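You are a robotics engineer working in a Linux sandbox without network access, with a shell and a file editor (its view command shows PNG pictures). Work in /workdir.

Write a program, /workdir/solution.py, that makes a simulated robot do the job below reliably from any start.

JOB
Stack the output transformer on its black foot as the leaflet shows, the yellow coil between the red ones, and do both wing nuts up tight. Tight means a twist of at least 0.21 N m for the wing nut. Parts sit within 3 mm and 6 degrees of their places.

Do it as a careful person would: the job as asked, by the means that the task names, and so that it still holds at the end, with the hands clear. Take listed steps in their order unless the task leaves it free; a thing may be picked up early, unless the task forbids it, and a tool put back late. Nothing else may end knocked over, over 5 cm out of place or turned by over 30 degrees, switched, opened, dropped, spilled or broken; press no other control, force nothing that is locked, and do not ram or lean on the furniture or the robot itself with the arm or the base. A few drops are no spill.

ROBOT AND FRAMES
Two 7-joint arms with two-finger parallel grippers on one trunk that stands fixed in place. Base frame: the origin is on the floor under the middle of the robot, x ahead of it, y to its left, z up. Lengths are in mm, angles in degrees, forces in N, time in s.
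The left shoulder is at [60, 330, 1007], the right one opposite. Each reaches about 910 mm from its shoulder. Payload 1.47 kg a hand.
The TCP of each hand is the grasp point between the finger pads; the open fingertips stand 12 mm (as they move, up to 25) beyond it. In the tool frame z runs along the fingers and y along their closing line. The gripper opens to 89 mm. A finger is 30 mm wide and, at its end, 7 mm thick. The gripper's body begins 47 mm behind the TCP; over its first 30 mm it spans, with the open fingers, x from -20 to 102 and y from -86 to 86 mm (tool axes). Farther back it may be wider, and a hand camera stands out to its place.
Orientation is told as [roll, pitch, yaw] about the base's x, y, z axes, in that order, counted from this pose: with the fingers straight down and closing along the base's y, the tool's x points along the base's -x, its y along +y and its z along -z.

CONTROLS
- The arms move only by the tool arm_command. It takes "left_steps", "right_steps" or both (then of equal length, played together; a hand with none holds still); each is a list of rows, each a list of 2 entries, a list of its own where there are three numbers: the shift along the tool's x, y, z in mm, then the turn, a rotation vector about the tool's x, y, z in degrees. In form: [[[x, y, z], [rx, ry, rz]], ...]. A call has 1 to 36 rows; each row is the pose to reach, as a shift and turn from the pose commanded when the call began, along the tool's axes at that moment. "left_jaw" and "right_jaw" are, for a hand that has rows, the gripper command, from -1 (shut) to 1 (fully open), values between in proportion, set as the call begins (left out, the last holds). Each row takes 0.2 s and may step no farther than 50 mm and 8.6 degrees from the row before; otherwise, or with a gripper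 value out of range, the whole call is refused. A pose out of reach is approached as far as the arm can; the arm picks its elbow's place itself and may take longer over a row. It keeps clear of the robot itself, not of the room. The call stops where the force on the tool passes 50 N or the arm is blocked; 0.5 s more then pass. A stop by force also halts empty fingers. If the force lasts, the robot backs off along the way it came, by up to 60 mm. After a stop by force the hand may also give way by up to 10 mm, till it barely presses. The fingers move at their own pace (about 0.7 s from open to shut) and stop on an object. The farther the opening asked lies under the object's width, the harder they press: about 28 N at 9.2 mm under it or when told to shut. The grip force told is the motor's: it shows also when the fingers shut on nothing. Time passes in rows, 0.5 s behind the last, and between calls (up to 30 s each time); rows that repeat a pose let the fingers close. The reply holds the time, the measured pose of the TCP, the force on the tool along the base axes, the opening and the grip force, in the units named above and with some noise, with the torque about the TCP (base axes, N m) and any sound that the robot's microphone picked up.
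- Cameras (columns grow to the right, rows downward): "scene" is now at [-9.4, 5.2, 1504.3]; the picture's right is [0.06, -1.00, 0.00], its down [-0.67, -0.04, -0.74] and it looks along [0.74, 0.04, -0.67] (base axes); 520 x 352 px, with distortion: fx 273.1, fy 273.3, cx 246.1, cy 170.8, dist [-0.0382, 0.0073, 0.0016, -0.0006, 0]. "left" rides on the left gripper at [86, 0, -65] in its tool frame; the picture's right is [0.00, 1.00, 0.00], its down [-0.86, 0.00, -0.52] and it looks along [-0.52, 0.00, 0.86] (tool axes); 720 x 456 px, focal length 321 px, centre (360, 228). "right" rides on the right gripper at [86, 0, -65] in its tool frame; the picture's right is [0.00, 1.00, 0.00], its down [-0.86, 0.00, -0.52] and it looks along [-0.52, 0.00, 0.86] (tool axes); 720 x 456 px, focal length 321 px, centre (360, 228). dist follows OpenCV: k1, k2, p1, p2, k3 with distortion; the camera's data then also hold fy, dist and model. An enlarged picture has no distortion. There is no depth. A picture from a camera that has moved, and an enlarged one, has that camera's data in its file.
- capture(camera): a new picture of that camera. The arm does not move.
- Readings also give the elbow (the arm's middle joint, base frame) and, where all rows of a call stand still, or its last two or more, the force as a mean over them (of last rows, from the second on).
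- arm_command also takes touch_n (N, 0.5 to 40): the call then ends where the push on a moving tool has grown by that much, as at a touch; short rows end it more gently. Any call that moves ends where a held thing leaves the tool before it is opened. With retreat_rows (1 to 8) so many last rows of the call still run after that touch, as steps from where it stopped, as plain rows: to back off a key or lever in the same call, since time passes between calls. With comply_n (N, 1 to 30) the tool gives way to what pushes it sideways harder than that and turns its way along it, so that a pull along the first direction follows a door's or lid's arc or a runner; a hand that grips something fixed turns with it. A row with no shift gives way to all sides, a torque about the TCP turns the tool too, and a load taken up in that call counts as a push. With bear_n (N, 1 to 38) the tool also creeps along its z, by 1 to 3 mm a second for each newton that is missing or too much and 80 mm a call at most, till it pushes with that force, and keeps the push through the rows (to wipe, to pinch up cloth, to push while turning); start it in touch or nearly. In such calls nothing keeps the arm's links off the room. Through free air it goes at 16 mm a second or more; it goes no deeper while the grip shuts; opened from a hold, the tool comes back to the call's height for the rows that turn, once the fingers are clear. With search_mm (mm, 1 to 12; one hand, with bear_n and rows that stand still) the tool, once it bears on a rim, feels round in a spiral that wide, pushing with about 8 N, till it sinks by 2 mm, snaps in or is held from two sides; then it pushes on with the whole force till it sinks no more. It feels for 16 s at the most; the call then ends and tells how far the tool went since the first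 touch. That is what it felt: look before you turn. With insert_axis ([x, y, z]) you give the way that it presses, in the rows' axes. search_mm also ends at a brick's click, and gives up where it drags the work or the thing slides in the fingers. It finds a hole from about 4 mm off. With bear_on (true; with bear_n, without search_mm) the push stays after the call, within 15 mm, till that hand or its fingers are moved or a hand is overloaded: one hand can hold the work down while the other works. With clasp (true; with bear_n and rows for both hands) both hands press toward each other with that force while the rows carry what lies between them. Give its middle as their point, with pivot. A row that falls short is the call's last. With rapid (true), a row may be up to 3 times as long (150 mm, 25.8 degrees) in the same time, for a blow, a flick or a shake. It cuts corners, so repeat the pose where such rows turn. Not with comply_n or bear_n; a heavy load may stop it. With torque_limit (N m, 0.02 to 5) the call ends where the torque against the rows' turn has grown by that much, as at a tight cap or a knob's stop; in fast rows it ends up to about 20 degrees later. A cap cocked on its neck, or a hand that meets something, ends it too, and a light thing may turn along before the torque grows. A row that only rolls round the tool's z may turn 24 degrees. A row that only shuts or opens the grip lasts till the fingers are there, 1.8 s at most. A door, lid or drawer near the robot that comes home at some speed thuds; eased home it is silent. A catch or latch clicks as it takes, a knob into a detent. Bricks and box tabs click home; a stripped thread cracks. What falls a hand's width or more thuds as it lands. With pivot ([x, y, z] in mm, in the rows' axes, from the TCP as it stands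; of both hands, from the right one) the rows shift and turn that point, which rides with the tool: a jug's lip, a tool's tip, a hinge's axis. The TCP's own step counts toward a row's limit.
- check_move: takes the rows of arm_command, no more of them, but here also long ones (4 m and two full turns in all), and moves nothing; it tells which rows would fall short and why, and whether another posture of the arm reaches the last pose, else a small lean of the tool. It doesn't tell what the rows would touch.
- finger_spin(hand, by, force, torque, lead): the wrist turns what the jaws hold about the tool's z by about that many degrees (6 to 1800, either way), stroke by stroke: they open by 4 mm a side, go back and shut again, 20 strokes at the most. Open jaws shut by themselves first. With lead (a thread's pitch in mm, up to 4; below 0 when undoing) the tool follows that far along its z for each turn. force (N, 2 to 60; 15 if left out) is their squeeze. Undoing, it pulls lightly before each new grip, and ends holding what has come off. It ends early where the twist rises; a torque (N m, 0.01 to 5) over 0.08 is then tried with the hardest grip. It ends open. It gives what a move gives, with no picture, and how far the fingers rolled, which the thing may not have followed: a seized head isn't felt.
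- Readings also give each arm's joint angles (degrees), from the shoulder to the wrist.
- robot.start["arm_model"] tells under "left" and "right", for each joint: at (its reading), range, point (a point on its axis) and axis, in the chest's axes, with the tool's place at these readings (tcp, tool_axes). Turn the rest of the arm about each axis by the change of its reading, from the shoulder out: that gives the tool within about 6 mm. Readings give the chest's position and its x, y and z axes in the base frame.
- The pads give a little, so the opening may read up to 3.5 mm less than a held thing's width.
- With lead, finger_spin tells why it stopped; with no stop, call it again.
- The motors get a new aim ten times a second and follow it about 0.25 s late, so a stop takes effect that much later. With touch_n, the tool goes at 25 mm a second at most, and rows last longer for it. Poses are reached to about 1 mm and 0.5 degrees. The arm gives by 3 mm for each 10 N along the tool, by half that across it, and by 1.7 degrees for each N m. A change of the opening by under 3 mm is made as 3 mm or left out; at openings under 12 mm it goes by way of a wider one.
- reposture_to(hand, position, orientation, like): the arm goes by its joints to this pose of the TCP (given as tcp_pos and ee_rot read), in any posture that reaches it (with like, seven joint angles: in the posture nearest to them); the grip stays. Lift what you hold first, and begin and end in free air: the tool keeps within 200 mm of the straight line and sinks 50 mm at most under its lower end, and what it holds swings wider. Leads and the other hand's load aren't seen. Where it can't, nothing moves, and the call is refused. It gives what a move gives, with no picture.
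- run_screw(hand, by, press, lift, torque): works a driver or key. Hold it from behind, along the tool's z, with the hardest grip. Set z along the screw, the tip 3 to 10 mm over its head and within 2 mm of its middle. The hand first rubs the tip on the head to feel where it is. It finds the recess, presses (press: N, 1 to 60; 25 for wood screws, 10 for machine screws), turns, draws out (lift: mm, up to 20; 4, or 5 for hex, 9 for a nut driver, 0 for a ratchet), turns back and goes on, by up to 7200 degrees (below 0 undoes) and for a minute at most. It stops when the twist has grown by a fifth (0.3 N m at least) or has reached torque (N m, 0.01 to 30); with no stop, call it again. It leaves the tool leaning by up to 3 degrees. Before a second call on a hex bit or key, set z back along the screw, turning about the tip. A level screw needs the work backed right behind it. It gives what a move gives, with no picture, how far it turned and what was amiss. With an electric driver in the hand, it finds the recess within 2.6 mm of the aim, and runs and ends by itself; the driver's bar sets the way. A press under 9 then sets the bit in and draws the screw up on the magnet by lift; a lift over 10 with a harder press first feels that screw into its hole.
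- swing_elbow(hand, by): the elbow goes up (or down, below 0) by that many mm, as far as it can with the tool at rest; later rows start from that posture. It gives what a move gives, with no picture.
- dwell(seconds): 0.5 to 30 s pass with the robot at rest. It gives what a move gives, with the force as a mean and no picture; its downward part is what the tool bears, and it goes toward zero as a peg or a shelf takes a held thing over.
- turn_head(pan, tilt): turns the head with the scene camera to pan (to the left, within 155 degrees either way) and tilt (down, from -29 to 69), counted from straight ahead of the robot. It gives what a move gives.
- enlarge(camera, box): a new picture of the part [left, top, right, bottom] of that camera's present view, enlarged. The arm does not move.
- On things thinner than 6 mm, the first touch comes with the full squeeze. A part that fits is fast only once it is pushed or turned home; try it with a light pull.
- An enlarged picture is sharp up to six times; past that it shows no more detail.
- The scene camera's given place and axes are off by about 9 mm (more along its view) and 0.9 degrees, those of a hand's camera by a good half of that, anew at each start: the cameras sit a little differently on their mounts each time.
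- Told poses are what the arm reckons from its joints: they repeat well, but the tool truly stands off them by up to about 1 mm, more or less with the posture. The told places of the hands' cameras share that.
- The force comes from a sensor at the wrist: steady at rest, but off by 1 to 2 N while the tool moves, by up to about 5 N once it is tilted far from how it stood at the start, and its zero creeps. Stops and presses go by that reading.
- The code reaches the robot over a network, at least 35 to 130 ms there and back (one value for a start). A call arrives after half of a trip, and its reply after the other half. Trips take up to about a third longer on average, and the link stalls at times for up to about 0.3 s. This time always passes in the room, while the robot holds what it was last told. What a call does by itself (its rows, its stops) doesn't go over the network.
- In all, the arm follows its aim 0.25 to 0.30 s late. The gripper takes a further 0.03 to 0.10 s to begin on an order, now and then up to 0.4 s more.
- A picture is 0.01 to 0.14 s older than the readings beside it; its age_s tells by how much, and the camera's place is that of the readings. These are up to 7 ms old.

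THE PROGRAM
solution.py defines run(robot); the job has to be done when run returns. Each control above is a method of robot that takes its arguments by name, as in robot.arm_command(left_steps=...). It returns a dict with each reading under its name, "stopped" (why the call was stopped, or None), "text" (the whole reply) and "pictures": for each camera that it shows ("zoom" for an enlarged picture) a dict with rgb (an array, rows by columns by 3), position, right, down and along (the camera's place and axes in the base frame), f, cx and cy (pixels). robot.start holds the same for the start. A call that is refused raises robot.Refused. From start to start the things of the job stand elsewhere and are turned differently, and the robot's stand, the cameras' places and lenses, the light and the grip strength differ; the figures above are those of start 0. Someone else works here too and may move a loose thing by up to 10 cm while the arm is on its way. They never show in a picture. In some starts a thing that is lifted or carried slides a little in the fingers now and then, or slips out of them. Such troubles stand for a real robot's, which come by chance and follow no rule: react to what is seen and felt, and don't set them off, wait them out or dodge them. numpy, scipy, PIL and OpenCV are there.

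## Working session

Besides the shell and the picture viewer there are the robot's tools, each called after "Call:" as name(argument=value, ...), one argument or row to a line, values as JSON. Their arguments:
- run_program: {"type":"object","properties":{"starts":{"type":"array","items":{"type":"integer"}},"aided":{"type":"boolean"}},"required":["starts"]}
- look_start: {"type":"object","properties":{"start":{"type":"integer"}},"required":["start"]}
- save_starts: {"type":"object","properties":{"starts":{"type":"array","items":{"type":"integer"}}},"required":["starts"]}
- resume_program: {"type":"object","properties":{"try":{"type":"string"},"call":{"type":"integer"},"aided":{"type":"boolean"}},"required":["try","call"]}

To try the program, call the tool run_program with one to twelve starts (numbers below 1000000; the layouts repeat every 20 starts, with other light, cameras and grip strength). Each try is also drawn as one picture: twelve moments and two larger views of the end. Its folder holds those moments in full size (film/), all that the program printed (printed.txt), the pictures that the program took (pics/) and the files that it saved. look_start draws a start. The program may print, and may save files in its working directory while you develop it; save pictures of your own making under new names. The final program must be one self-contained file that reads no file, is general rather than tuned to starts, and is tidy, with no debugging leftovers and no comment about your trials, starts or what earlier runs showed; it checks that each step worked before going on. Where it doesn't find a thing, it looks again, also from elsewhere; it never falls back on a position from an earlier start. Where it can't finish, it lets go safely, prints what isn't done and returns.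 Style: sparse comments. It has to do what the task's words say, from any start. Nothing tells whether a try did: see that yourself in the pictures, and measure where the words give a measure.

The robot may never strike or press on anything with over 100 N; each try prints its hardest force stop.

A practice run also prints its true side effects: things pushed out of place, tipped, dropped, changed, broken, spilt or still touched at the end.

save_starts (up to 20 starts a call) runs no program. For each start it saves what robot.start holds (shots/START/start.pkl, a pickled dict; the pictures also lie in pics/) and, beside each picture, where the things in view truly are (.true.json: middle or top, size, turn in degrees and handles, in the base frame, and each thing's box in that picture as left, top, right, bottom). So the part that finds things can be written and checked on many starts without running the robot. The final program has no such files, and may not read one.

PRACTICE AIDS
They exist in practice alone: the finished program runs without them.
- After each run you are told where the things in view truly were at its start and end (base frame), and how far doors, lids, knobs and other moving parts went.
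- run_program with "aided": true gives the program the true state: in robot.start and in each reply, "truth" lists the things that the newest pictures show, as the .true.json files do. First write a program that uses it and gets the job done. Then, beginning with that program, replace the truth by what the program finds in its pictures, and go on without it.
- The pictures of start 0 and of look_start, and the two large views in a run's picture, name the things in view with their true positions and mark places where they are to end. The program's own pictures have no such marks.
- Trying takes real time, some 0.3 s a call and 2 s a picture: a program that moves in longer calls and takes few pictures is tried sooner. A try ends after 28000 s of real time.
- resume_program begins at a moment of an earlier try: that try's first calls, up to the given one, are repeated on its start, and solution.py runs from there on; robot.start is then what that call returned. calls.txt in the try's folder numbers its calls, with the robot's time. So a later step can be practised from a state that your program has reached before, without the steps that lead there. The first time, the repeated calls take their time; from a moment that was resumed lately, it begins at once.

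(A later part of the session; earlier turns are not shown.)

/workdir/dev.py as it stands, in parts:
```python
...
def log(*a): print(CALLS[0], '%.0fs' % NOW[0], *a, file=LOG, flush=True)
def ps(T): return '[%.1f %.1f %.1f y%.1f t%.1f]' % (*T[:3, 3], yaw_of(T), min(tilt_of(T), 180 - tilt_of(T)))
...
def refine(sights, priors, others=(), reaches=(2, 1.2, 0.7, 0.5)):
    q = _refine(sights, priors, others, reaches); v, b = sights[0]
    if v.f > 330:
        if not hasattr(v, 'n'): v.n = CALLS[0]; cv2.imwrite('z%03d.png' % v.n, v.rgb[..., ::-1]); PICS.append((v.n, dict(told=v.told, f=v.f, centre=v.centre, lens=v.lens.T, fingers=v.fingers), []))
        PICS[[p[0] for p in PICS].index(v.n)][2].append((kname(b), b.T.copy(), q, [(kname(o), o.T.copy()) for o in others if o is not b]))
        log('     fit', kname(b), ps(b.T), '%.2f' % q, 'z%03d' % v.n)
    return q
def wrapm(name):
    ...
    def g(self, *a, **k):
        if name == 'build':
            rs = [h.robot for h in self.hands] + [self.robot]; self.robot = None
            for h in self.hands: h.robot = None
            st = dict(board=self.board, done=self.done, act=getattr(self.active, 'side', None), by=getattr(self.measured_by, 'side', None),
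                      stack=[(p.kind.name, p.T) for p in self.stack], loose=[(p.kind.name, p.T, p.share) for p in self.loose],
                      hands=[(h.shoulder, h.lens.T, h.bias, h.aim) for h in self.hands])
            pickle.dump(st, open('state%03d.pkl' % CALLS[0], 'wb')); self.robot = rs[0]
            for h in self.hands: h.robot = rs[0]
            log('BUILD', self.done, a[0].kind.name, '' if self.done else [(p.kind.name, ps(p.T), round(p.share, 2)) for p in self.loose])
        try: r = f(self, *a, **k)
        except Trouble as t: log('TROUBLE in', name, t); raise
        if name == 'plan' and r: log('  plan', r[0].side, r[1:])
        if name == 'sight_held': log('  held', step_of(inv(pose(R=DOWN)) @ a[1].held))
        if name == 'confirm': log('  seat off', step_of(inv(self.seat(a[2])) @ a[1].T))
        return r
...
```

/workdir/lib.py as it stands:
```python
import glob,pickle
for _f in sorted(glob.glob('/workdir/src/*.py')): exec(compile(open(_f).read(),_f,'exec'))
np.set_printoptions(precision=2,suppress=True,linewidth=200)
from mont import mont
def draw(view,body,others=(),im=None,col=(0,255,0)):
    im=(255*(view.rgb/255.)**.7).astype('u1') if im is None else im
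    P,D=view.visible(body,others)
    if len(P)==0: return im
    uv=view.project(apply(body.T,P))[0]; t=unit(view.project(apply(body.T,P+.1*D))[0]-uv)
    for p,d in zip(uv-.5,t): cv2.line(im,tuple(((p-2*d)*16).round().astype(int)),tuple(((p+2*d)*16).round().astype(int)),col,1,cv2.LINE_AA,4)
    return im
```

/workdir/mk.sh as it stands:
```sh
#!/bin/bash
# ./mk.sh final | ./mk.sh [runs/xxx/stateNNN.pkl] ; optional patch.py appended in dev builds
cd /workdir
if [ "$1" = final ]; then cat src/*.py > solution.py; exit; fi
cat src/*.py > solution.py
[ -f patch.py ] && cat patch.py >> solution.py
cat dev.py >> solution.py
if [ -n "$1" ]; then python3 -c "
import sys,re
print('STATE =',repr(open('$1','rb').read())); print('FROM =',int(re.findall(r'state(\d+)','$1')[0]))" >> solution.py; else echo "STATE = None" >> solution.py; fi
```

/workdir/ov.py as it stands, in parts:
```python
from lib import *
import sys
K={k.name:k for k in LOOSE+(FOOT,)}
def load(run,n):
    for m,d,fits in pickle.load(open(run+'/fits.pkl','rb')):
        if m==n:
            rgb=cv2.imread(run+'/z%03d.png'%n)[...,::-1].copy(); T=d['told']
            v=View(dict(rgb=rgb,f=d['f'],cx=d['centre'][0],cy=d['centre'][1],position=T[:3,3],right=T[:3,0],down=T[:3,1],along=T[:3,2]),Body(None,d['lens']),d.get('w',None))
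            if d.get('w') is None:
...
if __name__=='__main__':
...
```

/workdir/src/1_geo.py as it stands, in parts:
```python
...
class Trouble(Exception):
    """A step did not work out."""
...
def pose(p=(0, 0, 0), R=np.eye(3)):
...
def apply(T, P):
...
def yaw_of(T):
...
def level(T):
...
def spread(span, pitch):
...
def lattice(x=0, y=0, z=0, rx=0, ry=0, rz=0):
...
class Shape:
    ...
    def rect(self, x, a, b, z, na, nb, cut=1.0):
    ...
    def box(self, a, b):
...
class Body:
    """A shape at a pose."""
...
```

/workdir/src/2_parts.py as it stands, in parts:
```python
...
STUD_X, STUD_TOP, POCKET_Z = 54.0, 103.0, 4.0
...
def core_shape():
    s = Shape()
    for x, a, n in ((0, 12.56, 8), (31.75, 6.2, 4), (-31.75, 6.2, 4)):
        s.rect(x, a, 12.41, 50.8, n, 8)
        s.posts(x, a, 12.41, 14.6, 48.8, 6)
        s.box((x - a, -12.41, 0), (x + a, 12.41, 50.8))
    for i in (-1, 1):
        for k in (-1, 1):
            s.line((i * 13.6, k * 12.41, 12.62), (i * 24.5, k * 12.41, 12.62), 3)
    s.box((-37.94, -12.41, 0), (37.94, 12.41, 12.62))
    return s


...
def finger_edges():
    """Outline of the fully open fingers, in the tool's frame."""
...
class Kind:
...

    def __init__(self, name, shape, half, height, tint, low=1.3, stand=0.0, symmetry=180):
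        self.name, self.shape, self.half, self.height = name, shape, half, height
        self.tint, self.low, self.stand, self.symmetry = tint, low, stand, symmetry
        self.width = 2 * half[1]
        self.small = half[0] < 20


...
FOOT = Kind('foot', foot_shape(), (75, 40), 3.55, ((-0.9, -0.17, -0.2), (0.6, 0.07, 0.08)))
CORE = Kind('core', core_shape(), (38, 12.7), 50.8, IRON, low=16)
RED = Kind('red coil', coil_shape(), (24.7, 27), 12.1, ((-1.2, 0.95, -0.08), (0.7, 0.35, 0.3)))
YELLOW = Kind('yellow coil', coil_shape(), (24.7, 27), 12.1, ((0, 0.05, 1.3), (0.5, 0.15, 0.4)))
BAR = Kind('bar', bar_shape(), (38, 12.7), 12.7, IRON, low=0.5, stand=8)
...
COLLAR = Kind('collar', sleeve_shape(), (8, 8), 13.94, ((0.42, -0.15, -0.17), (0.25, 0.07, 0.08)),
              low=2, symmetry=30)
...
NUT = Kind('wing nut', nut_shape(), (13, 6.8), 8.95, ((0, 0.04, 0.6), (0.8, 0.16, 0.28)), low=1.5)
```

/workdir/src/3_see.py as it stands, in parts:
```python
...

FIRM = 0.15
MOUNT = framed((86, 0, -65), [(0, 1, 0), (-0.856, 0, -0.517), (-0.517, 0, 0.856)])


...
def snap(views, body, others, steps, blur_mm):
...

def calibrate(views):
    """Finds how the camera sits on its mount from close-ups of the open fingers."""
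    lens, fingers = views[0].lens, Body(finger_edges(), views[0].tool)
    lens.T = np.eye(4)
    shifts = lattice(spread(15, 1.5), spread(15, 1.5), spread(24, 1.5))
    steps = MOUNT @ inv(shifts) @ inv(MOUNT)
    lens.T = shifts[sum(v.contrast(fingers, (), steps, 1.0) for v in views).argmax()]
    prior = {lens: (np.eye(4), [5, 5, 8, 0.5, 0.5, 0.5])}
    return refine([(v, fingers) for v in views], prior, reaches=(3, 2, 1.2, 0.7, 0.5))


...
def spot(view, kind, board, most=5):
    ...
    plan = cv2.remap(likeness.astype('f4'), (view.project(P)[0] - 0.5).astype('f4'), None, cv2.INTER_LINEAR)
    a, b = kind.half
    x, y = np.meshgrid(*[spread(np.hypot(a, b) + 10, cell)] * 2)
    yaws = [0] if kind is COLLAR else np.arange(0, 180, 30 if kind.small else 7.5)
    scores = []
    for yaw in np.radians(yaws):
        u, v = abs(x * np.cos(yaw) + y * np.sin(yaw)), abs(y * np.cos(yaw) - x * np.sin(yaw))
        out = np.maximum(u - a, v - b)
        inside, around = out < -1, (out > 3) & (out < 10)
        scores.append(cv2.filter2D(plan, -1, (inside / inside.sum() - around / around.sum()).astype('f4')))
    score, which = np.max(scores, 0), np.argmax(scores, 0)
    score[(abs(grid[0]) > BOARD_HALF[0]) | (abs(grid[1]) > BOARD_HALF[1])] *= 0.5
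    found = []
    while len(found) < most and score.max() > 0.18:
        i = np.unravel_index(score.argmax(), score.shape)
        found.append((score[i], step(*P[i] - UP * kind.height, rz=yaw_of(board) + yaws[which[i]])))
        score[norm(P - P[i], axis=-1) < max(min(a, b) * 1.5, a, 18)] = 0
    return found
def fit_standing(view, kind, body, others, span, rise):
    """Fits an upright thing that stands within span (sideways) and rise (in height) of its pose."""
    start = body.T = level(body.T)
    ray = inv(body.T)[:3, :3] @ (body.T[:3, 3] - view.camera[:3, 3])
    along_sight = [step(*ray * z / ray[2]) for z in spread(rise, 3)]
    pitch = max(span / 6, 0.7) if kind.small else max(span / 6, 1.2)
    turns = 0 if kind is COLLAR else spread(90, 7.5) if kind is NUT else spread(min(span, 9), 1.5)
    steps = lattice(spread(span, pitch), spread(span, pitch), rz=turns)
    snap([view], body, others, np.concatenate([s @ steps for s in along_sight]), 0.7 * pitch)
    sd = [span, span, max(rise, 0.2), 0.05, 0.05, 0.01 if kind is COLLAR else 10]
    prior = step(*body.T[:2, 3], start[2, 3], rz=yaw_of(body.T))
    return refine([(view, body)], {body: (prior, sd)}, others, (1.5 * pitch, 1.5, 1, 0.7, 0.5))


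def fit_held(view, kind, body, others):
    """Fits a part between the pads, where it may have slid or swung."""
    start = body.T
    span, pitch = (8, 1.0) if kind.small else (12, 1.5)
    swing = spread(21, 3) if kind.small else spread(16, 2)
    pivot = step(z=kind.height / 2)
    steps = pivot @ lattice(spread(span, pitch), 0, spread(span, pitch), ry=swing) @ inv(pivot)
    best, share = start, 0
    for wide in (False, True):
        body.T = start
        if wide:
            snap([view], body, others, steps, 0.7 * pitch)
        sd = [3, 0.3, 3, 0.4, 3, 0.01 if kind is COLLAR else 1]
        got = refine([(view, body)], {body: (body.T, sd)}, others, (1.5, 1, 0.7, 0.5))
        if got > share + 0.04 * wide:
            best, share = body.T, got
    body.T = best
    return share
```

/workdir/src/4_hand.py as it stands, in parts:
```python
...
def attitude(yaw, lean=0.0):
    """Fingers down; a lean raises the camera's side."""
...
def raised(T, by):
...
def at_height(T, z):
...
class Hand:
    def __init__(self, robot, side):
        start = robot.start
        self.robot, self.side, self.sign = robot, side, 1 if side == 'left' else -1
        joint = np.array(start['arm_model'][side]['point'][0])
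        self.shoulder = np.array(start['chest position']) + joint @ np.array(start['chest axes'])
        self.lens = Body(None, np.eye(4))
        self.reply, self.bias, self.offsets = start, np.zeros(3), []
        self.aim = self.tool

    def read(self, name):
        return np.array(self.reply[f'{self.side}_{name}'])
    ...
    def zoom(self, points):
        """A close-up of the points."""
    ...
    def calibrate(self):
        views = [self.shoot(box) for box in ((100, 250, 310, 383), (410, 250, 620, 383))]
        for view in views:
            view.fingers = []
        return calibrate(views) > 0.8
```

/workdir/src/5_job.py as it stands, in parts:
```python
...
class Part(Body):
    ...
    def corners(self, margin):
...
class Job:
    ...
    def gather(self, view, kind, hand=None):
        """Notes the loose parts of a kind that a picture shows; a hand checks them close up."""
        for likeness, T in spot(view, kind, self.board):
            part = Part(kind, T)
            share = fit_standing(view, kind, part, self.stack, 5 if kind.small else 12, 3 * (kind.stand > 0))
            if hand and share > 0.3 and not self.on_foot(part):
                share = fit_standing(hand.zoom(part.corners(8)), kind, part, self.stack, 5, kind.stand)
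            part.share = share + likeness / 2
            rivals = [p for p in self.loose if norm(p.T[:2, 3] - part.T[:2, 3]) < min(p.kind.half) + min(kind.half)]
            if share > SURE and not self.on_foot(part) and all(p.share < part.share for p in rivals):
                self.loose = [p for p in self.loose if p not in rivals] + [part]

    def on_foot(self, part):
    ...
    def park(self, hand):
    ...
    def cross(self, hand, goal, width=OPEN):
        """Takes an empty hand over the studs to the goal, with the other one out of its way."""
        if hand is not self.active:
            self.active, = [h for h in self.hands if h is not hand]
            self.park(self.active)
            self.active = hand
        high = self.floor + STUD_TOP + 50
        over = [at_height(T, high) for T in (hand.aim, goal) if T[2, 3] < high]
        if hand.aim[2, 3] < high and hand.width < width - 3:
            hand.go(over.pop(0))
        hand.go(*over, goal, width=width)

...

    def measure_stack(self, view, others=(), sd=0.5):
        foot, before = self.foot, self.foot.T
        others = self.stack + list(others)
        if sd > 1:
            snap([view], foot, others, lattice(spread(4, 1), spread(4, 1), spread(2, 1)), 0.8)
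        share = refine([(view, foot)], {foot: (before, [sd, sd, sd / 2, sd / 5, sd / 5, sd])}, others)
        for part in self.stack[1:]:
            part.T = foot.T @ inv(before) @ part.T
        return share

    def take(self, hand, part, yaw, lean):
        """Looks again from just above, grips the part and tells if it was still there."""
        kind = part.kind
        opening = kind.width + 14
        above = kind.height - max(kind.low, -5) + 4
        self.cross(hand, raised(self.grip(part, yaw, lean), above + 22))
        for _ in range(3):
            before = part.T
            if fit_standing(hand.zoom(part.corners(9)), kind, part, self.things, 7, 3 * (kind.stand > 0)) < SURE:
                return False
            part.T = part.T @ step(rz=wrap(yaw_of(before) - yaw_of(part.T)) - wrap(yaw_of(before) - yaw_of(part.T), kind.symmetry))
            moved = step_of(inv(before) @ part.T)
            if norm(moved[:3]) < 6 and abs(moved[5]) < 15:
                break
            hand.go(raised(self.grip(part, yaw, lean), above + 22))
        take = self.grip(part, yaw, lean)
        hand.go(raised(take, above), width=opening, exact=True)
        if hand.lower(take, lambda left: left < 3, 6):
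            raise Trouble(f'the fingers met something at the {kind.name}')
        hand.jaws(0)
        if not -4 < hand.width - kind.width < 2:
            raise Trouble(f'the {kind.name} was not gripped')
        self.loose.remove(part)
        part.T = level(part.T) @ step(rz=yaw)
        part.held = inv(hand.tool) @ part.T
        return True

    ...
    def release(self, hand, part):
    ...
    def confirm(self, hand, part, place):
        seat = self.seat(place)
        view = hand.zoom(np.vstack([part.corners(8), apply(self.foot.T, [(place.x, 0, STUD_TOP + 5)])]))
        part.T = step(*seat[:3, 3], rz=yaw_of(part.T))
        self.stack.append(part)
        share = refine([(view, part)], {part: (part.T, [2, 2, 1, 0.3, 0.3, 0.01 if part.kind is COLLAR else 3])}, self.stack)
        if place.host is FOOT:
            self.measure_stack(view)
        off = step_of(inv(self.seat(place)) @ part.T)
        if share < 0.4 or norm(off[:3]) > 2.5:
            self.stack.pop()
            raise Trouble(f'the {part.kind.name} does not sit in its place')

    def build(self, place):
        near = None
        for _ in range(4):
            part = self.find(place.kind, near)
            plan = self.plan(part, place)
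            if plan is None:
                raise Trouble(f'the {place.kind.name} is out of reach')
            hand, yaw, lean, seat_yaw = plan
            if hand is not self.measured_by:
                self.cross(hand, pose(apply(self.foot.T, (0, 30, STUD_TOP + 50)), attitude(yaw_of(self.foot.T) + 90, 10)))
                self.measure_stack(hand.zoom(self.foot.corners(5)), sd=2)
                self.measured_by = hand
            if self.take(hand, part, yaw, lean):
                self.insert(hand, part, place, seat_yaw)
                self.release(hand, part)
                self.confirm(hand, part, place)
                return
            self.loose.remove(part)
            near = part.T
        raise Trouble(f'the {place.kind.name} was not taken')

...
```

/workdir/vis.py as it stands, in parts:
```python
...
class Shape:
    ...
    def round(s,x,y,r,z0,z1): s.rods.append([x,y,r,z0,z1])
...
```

View /workdir/pics/m.png

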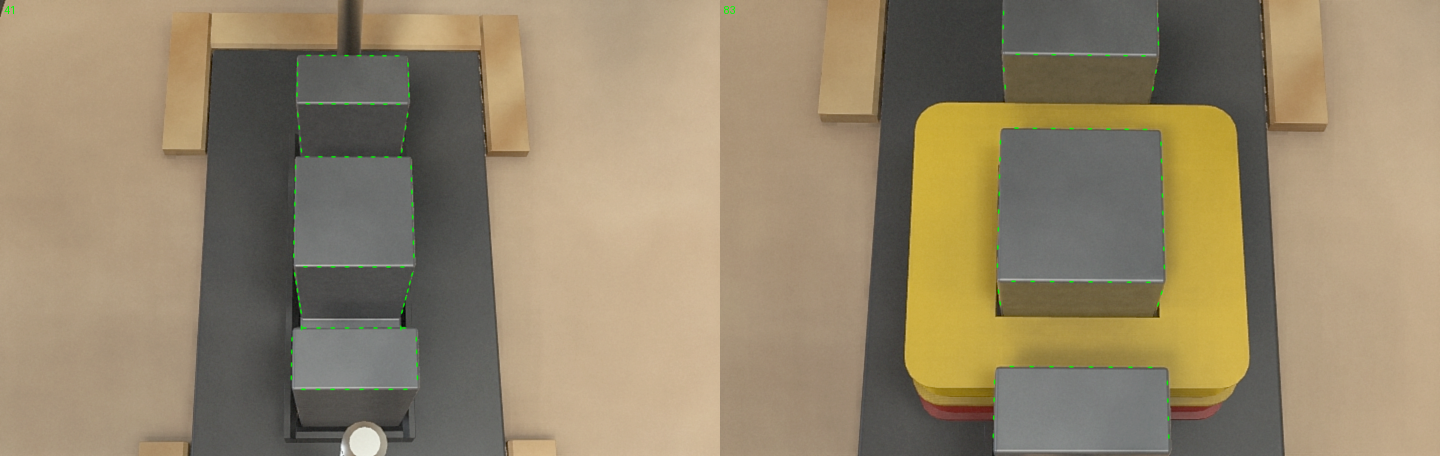

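```bash
cd /workdir && python3 - <<'EOF'
s=open('src/3_see.py').read()
s=s.replace("""        inside, around = out < -1, (out > 3) & (out < 10)
""","""        hole = np.maximum(u, v) < kind.hole
        inside, around = (out < -1) & ~hole, (out > 3) & (out < 10) | hole
""")
s=s.replace("""    steps = lattice(spread(span, pitch), spread(span, pitch), rz=turns)
    snap([view], body, others, np.concatenate([s @ steps for s in along_sight]), 0.7 * pitch)
    sd = [span, span, max(rise, 0.2), 0.05,""","""    if kind.hole and span > 8:
        turns = np.r_[turns, turns + 90]
    steps = lattice(spread(span, pitch), spread(span, pitch), rz=turns)
    snap([view], body, others, np.concatenate([s @ steps for s in along_sight]), 0.7 * pitch)
    sd = [span, span, max(rise, 0.3 if kind.small else 1), 0.05,""")
s=s.replace("""        sd = [3, 0.3, 3, 0.4, 3, 0.01 if kind is COLLAR else 1]
""","""        sd = [3, 0.3, 3, 0.4, 3, 1] if wide else [0.7, 0.3, 0.3, 0.4, 0.3, 1]
        sd[5] *= 0.01 if kind is COLLAR else 1
""").replace("share + 0.04 * wide","share + 0.06 * wide")
s=s.replace('''    lens, fingers = views[0].lens, Body(finger_edges(), views[0].tool)
''','''    lens = views[0].lens
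''').replace("def calibrate(views):","def calibrate(views, fingers):").replace("{lens: (np.eye(4), [5, 5, 8, 0.5, 0.5, 0.5])}","{lens: LENS_PRIOR}")
s=s.replace("FIRM = 0.15\n","FIRM = 0.15\nLENS_PRIOR = (np.eye(4), [5, 5, 8, 0.5, 0.5, 0.5])\n")
open('src/3_see.py','w').write(s)
s=open('src/2_parts.py').read()
s=s.replace("stand=0.0, symmetry=180):","stand=0.0, hole=0.0, symmetry=180):").replace("self.tint, self.low, self.stand, self.symmetry = tint, low, stand, symmetry","self.tint, self.low, self.stand, self.hole, self.symmetry = tint, low, stand, hole, symmetry")
s=s.replace("(0.7, 0.35, 0.3)))","(0.7, 0.35, 0.3)), hole=10)").replace("(0.5, 0.15, 0.4)))","(0.5, 0.15, 0.4)), hole=10)")
s=s.replace("""    s.box((-37.94, -12.41, 0), (37.94, 12.41, 12.62))""","""    s.rect(0, 37.94, 12.41, 0, 4, 4)
    s.box((-37.94, -12.41, 0), (37.94, 12.41, 12.62))""")
open('src/2_parts.py','w').write(s)
s=open('src/4_hand.py').read()
s=s.replace("""        return calibrate(views) > 0.8
""","""        fingers = Body(finger_edges(), views[0].tool)
        self.finger_sights = [(view, fingers) for view in views]
        return calibrate(views, fingers) > 0.8
""").replace("        self.aim = self.tool\n\n    def read","        self.aim, self.finger_sights = self.tool, []\n\n    def read")
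open('src/4_hand.py','w').write(s)
s=open('src/5_job.py').read()
a=s.index("    def measure_stack"); b=s.index("    def take(")
s=s[:a]+'''    def measure_stack(self, view, others=()):
        self.refit_foot([(view, self.foot)], {}, others, 0.5)

    def refit_foot(self, sights, priors, others, sd):
        foot, before = self.foot, self.foot.T
        others = self.stack + list(others)
        if sd > 1:
            snap([sights[0][0]], foot, others, lattice(spread(4, 1), spread(4, 1), spread(3, 1)), 0.8)
        refine(sights, {foot: (level(before), [sd, sd, sd / 2, 0.01, 0.01, sd]), **priors}, others)
        for part in self.stack[1:]:
            part.T = foot.T @ inv(before) @ part.T

    def take_bearings(self, hand):
        """Each arm errs in its own way, so the one that is to work measures the foot for itself."""
        above = apply(self.foot.T, (0, 30, STUD_TOP + 50))
        self.cross(hand, pose(above, attitude(yaw_of(self.foot.T) + 90, 10)))
        view = hand.zoom(self.foot.corners(5))
        self.refit_foot([(view, self.foot)] + hand.finger_sights, {hand.lens: LENS_PRIOR}, (), 3)
        rise = self.foot.T[2, 3] - self.floor
        self.board, self.measured_by = raised(self.board, rise), hand
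        for part in self.loose:
            part.T = raised(part.T, rise)

'''+s[b:]
s=s.replace("""                self.cross(hand, pose(apply(self.foot.T, (0, 30, STUD_TOP + 50)), attitude(yaw_of(self.foot.T) + 90, 10)))
                self.measure_stack(hand.zoom(self.foot.corners(5)), sd=2)
                self.measured_by = hand
""","""                self.take_bearings(hand)
""")
s=s.replace("""            self.active, = [h for h in self.hands if h is not hand]
            self.park(self.active)
            self.active = hand
""","""            other, = [h for h in self.hands if h is not hand]
            if abs(apply(inv(self.board), other.aim[:3, 3])[0]) < 300:
                self.active = other
                self.park(other)
            self.active = hand
""")
s=s.replace("""            rivals = [p for p in self.loose if norm(p.T[:2, 3] - part.T[:2, 3]) < min(p.kind.half) + min(kind.half)]
""","""            rivals = [p for p in self.loose if norm(p.T[:2, 3] - part.T[:2, 3]) < min(p.kind.half) + min(kind.half)]
            if kind is BAR and any(p.kind is CORE for p in rivals):
                continue
""")
s=s.replace("""                self.release(hand, part)
                self.confirm(hand, part, place)
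""","""                if place.kind is NUT:
                    self.do_up(hand, part, place)
                    return
                self.release(hand, part)
                self.confirm(hand, part, place)
""")
s=s.replace("""        if place.host is FOOT:
            self.measure_stack(view)
""","""        if place.host is FOOT:
            self.measure_stack(view)
        elif share > 0.8 and part.kind.hole:
            core = self.stack[1]
            known = at_height(core.T, part.T[2, 3] - place.z)
            refine([(view, core)], {core: (known, [1, 1, 0.05, 0.02, 0.02, 1])}, self.stack)
""")
s=s.replace("    def build(self, place):","""    def do_up(self, hand, nut, place):
        raise Trouble('nut')

    def build(self, place):""")
open('src/5_job.py','w').write(s)
s=open('dev.py').read()
s=s.replace("[(p.kind.name, ps(p.T), round(p.share, 2)) for p in self.loose]","' '.join(p.kind.name[:3] + '%.2f' % p.share for p in self.loose)")
open('dev.py','w').write(s)
EOF
./mk.sh; cat > sm.py <<'EOF'
import sys,glob,re
for d in sorted(glob.glob('runs/'+sys.argv[1]+'*')):
    L=open(d+'/log.txt').read().split('\n'); o=[]
    for l in L:
        w=l.split()
        if 'BUILD' in l: o.append('|'+w[3]+w[4][:3]+'@'+w[0]+(' '+' '.join(w[5:]) if w[3]=='0' else ''))
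        elif 'TROUBLE' in l and ' in build' not in l: o.append('T@'+w[0]+':'+' '.join(w[5:])[:60])
        elif 'search_mm' in l: o.append('SEARCH@'+w[0])
        elif 'touch_n' in l and "'touch_n': 5" in l: o.append('v')
        elif ' NOTE ' in l: o.append(' '.join(w[3:]))
        elif 'Error' in l: o.append(l[:100])
    print(d[5:],' '.join(o),L[-2].split()[1] if len(L)>1 and len(L[-2].split())>1 else '')
EOF
```

```text
(no output)
```

Call:
run_program(
  starts=[1,2,3,4],
)

```text
start 1: the program ran to its end; ended at 310 s after 168 calls; force stops 0; side effects: ot nut0 is still touched; picture: runs/013_start1/film.png
truly, at the start (base frame, mm): three-legged iron core middle [756.0, 170.0, 782.0], turned -90.0 degrees; red coil middle [706.0, 305.0, 763.0], turned -90.0 degrees; yellow coil middle [788.0, 305.0, 763.0], turned -90.0 degrees; red coil middle [624.0, 305.0, 763.0], turned -90.0 degrees; iron bar middle [656.0, 170.0, 771.0], turned -90.0 degrees; steel clamp channel middle [711.0, -260.0, 768.0], turned -90.0 degrees; terminal strip middle [781.0, -260.0, 770.0], turned -90.0 degrees; white collar middle [641.0, -230.0, 764.0], turned -90.0 degrees; white collar middle [641.0, -290.0, 764.0], turned -90.0 degrees; wing nut middle [691.0, -410.0, 766.0], turned -20.0 degrees; wing nut middle [771.0, -410.0, 766.0], turned 10.0 degrees; teal t-shirt middle [684.0, 491.0, 789.0], its own corners (two of the hem, then the upper outer ends) [[692.0, 398.0, 748.0], [665.0, 502.0, 747.0], [813.0, 411.0, 757.0], [624.0, 422.0, 746.0]], the middle of its top edge [716.0, 602.0, 750.0], 12% lying open
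truly, at the end (base frame, mm): three-legged iron core middle [695.0, -51.0, 786.0], turned -90.0 degrees; red coil middle [695.0, -51.0, 780.0], turned -90.0 degrees; yellow coil middle [695.0, -51.0, 792.0], turned -90.0 degrees; red coil middle [695.0, -51.0, 804.0], turned -90.0 degrees; iron bar middle [695.0, -51.0, 818.0], turned -90.0 degrees; steel clamp channel middle [696.0, -51.0, 821.0], turned -90.0 degrees; terminal strip middle [697.0, -50.0, 847.0], turned -90.0 degrees; white collar middle [696.0, -105.0, 834.0], turned -60.0 degrees; white collar middle [696.0, 4.0, 834.0], turned -60.0 degrees; wing nut middle [696.0, 4.0, 860.0], turned 29.0 degrees; wing nut middle [771.0, -410.0, 766.0], turned 10.0 degrees; transformer foot middle [696.0, -50.0, 808.0], turned -90.0 degrees; transformer board middle [686.0, -50.0, 758.0], turned -90.0 degrees; teal t-shirt middle [684.0, 491.0, 789.0], its own corners (two of the hem, then the upper outer ends) [[692.0, 398.0, 748.0], [665.0, 502.0, 747.0], [813.0, 411.0, 757.0], [624.0, 422.0, 746.0]], the middle of its top edge [716.0, 602.0, 750.0], 12% lying open; leaflet middle [1071.0, -125.0, 878.0], turned -102.0 degrees
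Not done: nut

start 2: the program ran to its end; ended at 167 s after 82 calls; force stops 0; side effects: ot coil2 is still touched; picture: runs/013_start2/film.png
truly, at the start (base frame, mm): three-legged iron core middle [756.0, 170.0, 782.0], turned -90.0 degrees; red coil middle [706.0, 305.0, 763.0], turned -90.0 degrees; yellow coil middle [788.0, 305.0, 763.0], turned -90.0 degrees; red coil middle [624.0, 305.0, 763.0], turned -90.0 degrees; iron bar middle [656.0, 170.0, 771.0], turned -90.0 degrees; steel clamp channel middle [711.0, -260.0, 768.0], turned -90.0 degrees; terminal strip middle [781.0, -260.0, 770.0], turned -90.0 degrees; white collar middle [641.0, -230.0, 764.0], turned -90.0 degrees; white collar middle [641.0, -290.0, 764.0], turned -90.0 degrees; wing nut middle [691.0, -410.0, 766.0], turned -20.0 degrees; wing nut middle [771.0, -410.0, 766.0], turned 10.0 degrees; transformer foot middle [696.0, -50.0, 808.0], turned -90.0 degrees; transformer board middle [686.0, -50.0, 758.0], turned -90.0 degrees; folded teal t-shirt middle [707.0, -633.0, 774.0], turned -89.0 degrees; folded teal t-shirt middle [713.0, -628.0, 754.0], turned -91.0 degrees
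truly, at the end (base frame, mm): three-legged iron core middle [700.0, -51.0, 788.0], turned -90.0 degrees; red coil middle [706.0, 305.0, 763.0], turned -90.0 degrees; yellow coil middle [788.0, 305.0, 763.0], turned -90.0 degrees; red coil middle [680.0, -46.0, 795.0], turned -95.0 degrees; iron bar middle [656.0, 170.0, 771.0], turned -90.0 degrees; steel clamp channel middle [711.0, -260.0, 768.0], turned -90.0 degrees; terminal strip middle [781.0, -260.0, 770.0], turned -90.0 degrees; white collar middle [641.0, -230.0, 764.0], turned -90.0 degrees; white collar middle [641.0, -290.0, 764.0], turned -90.0 degrees; transformer foot middle [696.0, -50.0, 808.0], turned -90.0 degrees; transformer board middle [686.0, -50.0, 758.0], turned -90.0 degrees; folded teal t-shirt middle [707.0, -633.0, 774.0], turned -89.0 degrees; folded teal t-shirt middle [713.0, -628.0, 754.0], turned -91.0 degrees; leaflet middle [1067.0, -59.0, 878.0], turned -86.0 degrees
Not done: the red coil does not go in

start 3: the program ran to its end; ended at 7 s after 1 calls; force stops 0; side effects: none; picture: runs/013_start3/film.png
truly, at the start (base frame, mm): three-legged iron core middle [756.0, 170.0, 782.0], turned -90.0 degrees; red coil middle [706.0, 305.0, 763.0], turned -90.0 degrees; yellow coil middle [788.0, 305.0, 763.0], turned -90.0 degrees; red coil middle [624.0, 305.0, 763.0], turned -90.0 degrees; iron bar middle [656.0, 170.0, 771.0], turned -90.0 degrees; steel clamp channel middle [711.0, -260.0, 768.0], turned -90.0 degrees; terminal strip middle [781.0, -260.0, 770.0], turned -90.0 degrees; white collar middle [641.0, -230.0, 764.0], turned -90.0 degrees; white collar middle [641.0, -290.0, 764.0], turned -90.0 degrees; wing nut middle [691.0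, -410.0, 766.0], turned -20.0 degrees; wing nut middle [771.0, -410.0, 766.0], turned 10.0 degrees; transformer foot middle [696.0, -50.0, 808.0], turned -90.0 degrees; transformer board middle [686.0, -50.0, 758.0], turned -90.0 degrees; folded teal t-shirt middle [707.0, -633.0, 774.0], turned -89.0 degrees; folded teal t-shirt middle [713.0, -628.0, 754.0], turned -91.0 degrees
truly, at the end (base frame, mm): three-legged iron core middle [756.0, 170.0, 782.0], turned -90.0 degrees; red coil middle [706.0, 305.0, 763.0], turned -90.0 degrees; yellow coil middle [788.0, 305.0, 763.0], turned -90.0 degrees; red coil middle [624.0, 305.0, 763.0], turned -90.0 degrees; iron bar middle [656.0, 170.0, 771.0], turned -90.0 degrees; steel clamp channel middle [711.0, -260.0, 768.0], turned -90.0 degrees; terminal strip middle [781.0, -260.0, 770.0], turned -90.0 degrees; white collar middle [641.0, -230.0, 764.0], turned -90.0 degrees; white collar middle [641.0, -290.0, 764.0], turned -90.0 degrees; wing nut middle [691.0, -410.0, 766.0], turned -20.0 degrees; wing nut middle [771.0, -410.0, 766.0], turned 10.0 degrees; transformer foot middle [696.0, -50.0, 808.0], turned -90.0 degrees; transformer board middle [686.0, -50.0, 758.0], turned -90.0 degrees; teal t-shirt middle [684.0, 491.0, 789.0], its own corners (two of the hem, then the upper outer ends) [[692.0, 398.0, 748.0], [665.0, 502.0, 747.0], [813.0, 411.0, 757.0], [624.0, 422.0, 746.0]], the middle of its top edge [716.0, 602.0, 750.0], 12% lying open; folded teal t-shirt middle [707.0, -633.0, 774.0], turned -89.0 degrees; folded teal t-shirt middle [713.0, -628.0, 754.0], turned -91.0 degrees
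Not done: stopped in row 31 (left hand): the arm was blocked (forearm on something outside); the commanded pose is now the measured one

start 4: the program ran to its end; ended at 318 s after 168 calls; force stops 0; side effects: ot nut1 is still touched; picture: runs/013_start4/film.png
truly, at the start (base frame, mm): three-legged iron core middle [756.0, 170.0, 782.0], turned -90.0 degrees; red coil middle [706.0, 305.0, 763.0], turned -90.0 degrees; yellow coil middle [788.0, 305.0, 763.0], turned -90.0 degrees; red coil middle [624.0, 305.0, 763.0], turned -90.0 degrees; iron bar middle [656.0, 170.0, 771.0], turned -90.0 degrees; steel clamp channel middle [711.0, -260.0, 768.0], turned -90.0 degrees; terminal strip middle [781.0, -260.0, 770.0], turned -90.0 degrees; white collar middle [641.0, -230.0, 764.0], turned -90.0 degrees; white collar middle [641.0, -290.0, 764.0], turned -90.0 degrees; wing nut middle [691.0, -410.0, 766.0], turned -20.0 degrees; wing nut middle [771.0, -410.0, 766.0], turned 10.0 degrees
truly, at the end (base frame, mm): three-legged iron core middle [695.0, -50.0, 786.0], turned -90.0 degrees; red coil middle [695.0, -50.0, 804.0], turned -90.0 degrees; yellow coil middle [695.0, -50.0, 792.0], turned -89.0 degrees; red coil middle [695.0, -50.0, 780.0], turned -90.0 degrees; iron bar middle [695.0, -50.0, 818.0], turned -89.0 degrees; steel clamp channel middle [696.0, -50.0, 821.0], turned -89.0 degrees; terminal strip middle [695.0, -50.0, 847.0], turned -90.0 degrees; white collar middle [696.0, 3.0, 834.0], turned -60.0 degrees; wing nut middle [696.0, 4.0, 860.0], turned 29.0 degrees; transformer foot middle [696.0, -50.0, 808.0], turned -90.0 degrees; transformer board middle [686.0, -50.0, 758.0], turned -90.0 degrees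; teal t-shirt middle [684.0, 491.0, 789.0], its own corners (two of the hem, then the upper outer ends) [[692.0, 398.0, 748.0], [665.0, 502.0, 747.0], [813.0, 411.0, 757.0], [624.0, 422.0, 746.0]], the middle of its top edge [716.0, 602.0, 750.0], 12% lying open; leaflet middle [1062.0, -38.0, 878.0], turned -83.0 degrees
Not done: nut
```

```bash
cd /workdir
python3 sm.py 013; sed -n '10,40p' runs/013_start2/log.txt | cut -c1-170; python3 - <<'EOF'
import pickle,numpy as np
for i in range(20):
    s=pickle.load(open(f'/workdir/shots/{i}/start.pkl','rb'))
    if s['left_tcp_pos'][0]<400 or i==3: print(i,*[np.round(s['left_'+k]).astype(int).tolist() for k in('tcp_pos','ee_rot','joint angles','elbow')])
EOF
head -2 runs/013_start3/log.txt | cut -c1-120
```

```text
013_start1 |0cor@16 cor1.23 red1.33 red1.39 yel1.31 bar1.28 bar1.03 bar0.85 cha1.20 col0.98 col0.96 str1.12 win0.87 win0.88 v |1red@33 v |2yel@47 v |3red@61 v |4bar@75 v |5cha@89 v v SEARCH@107 |6col@111 v |7col@125 v v SEARCH@140 |8str@144 v |9win@158 v 310s
013_start2 |0cor@15 cor1.21 yel1.36 bar1.43 bar0.76 cha1.32 col1.09 col1.13 str1.31 win1.04 v v |1red@36 v v SEARCH@66 v SEARCH@71 v SEARCH@81 T@82:the red coil does not go in 167s
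013_start3  7s
013_start4 |0cor@16 cor1.24 red1.44 red1.38 yel1.27 bar1.42 bar0.87 bar1.02 bar0.90 cha1.19 col1.06 col1.04 str1.30 win0.94 v |1red@33 v |2yel@47 v |3red@61 v |4bar@75 v |5cha@89 v v SEARCH@107 |6col@111 v v SEARCH@126 |7col@130 v |8str@144 v |9win@158 v 318s
14 34s      fit - [659.8 -250.1 996.3 y-179.8 t22.0] 1.00 z014
15 34s BUILD 0 core cor1.21 yel1.36 bar1.43 bar0.76 cha1.32 col1.09 col1.13 str1.31 win1.04
15 34s   plan left (0, 12, 0)
16 44s    > r 4 {'right_jaw': 1.0} [565.9, -371.0, 985.0] [-0.3, 0.1, 172.1] F [0.0, -0.1, 0.2] Tz 0.0 w 88.8 
17 47s    > l 5 {'left_jaw': 1.0} [664.7, -48.7, 909.6] [0.1, 9.7, -180.0] F [0.0, -0.9, -0.3] Tz 0.03 w 88.8 
18 47s      fit foot [695.5 -50.0 756.0 y90.1 t0.0] 0.77 z018
19 51s    > l 14 {'left_jaw': 1.0} [754.3, 171.2, 859.8] [0.5, 12.0, 89.7] F [0.5, 0.0, -0.2] Tz -0.01 w 88.8 
20 51s      fit core [755.0 169.3 755.7 y89.9 t0.0] 0.92 z020
21 53s    > l 4 {'left_jaw': -0.11} [753.6, 171.4, 837.3] [0.2, 12.0, 89.9] F [0.3, 0.1, -0.1] Tz 0.0 w 39.3 
22 56s    > l 12 {'touch_n': 6} [753.5, 171.2, 797.8] [0.2, 12.0, 89.9] F [0.1, 0.0, -0.1] Tz 0.0 w 39.3 
23 57s    > l 1 {'left_jaw': -1.0} [753.9, 171.4, 798.8] [0.1, 12.0, 90.0] F [2.4, 0.6, 0.0] Tz 0.02 w 24.9 
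24 58s    > l 3  [753.9, 171.2, 798.8] [0.2, 11.9, 89.9] F [4.9, 0.8, -6.4] Tz -0.03 w 24.9 
25 63s    > l 20  [693.1, -47.7, 817.9] [0.4, 12.0, 90.1] F [0.4, 0.3, -5.8] Tz -0.01 w 24.9 
26 63s      fit core [693.9 -50.1 774.7 y90.1 t0.2] 0.60 z026
26 63s      fit core [693.8 -48.2 774.0 y89.7 t1.3] 0.57 z026
26 63s      fit foot [695.0 -50.6 755.9 y90.4 t0.0] 0.56 z026
26 63s   held [  7.42  -1.59 -42.11  -0.3  -11.89   0.09]
27 64s    > l 4  [692.4, -48.5, 811.9] [0.5, 11.9, 90.3] F [0.7, 0.1, -5.8] Tz -0.03 w 24.9 
28 66s    > l 10 {'touch_n': 5.0} [692.3, -48.6, 811.7] [0.6, 12.0, 90.3] F [0.8, 0.4, -3.7] Tz -0.01 w 24.9 stopped in row 5 (left hand): the force on the tool changed b
29 67s    > l 2  [692.1, -49.4, 818.6] [0.5, 11.9, 90.3] F [0.5, 0.1, -5.6] Tz -0.02 w 24.9 
30 67s      fit core [693.0 -51.2 775.5 y90.2 t0.0] 0.57 z030
30 67s      fit core [693.0 -50.4 775.5 y90.1 t0.7] 0.60 z030
30 67s      fit foot [694.8 -50.6 756.0 y90.5 t0.0] 0.64 z030
30 67s   held [  7.56  -1.78 -42.38  -0.56 -11.77   0.1 ]
31 69s    > l 4  [693.5, -49.2, 812.9] [0.5, 11.4, 90.3] F [0.5, 0.0, -5.5] Tz -0.02 w 24.9 
32 72s    > l 10 {'touch_n': 5.0} [694.4, -48.3, 803.0] [0.4, 11.7, 90.2] F [2.1, 0.2, -3.9] Tz -0.01 w 24.9 stopped in row 10 (left hand): the force on the tool changed 
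33 73s    > l 1 {'left_jaw': -0.2} [693.4, -49.4, 803.1] [0.4, 11.7, 90.7] F [0.5, 0.0, -0.2] Tz -0.01 w 35.7 
34 75s    > l 6  [693.4, -49.1, 891.6] [-0.8, 12.3, 90.3] F [0.5, -0.1, 0.0] Tz -0.01 w 35.7 
35 76s    > l 1 {'left_jaw': 1.0} [693.5, -48.9, 891.1] [-0.7, 12.2, 90.3] F [0.6, -0.1, -0.5] Tz -0.02 w 88.5 
36 76s      fit core [693.6 -50.9 760.1 y90.4 t0.1] 0.81 z036
36 76s      fit foot [694.3 -50.8 755.9 y90.6 t0.0] 0.43 z036
1 [372, 581, 999] [0, 0, 0] [-70, -16, 28, 126, 8, 68, 134] [70, 285, 1301]
3 [289, 515, 1034] [0, 0, 0] [-48, -37, 7, 138, 4, 79, 137] [-26, 226, 1272]
4 [289, 515, 1192] [0, 0, 0] [-94, -39, 30, 106, 19, 108, 116] [98, 185, 1264]
6 [289, 514, 1045] [0, 0, 0] [-79, -44, 28, 136, 19, 84, 120] [54, 160, 1251]
8 [289, 514, 1028] [0, 0, 0] [-49, -37, 7, 139, 5, 78, 136] [-25, 224, 1272]
9 [372, 581, 1095] [0, 0, 0] [45, 55, -124, 107, 45, 105, 100] [249, 205, 1200]
10 [373, 581, 1054] [0, 0, 0] [-112, -34, 56, 117, 28, 84, 116] [151, 218, 1267]
11 [289, 514, 1029] [0, 0, 0] [-48, -37, 7, 139, 4, 78, 137] [-26, 226, 1272]
12 [373, 581, 1090] [0, 0, 0] [45, 55, -123, 108, 45, 105, 100] [250, 203, 1198]
13 [290, 514, 1165] [0, 0, 0] [-113, -50, 36, 110, 29, 111, 104] [164, 161, 1229]
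14 [288, 514, 1033] [0, 0, 0] [-48, -37, 7, 138, 4, 79, 137] [-26, 226, 1272]
15 [289, 514, 1045] [0, 0, 0] [-69, -40, 22, 136, 14, 82, 126] [24, 181, 1262]
18 [372, 581, 1009] [0, 0, 0] [-84, -20, 40, 125, 13, 71, 130] [87, 266, 1297]
19 [357, 160, 1100] [0, 0, 0] [20, -26, 7, 120, 3, 86, -154] [-20, 353, 1293]
1 7s    > l 36 {'left_jaw': 1.0} [437.2, 344.0, 1034.3] [0.3, -0.3, 127.1] F [-0.2, -0.2, -0.1] Tz 0.0 w 89.0 the left f
```

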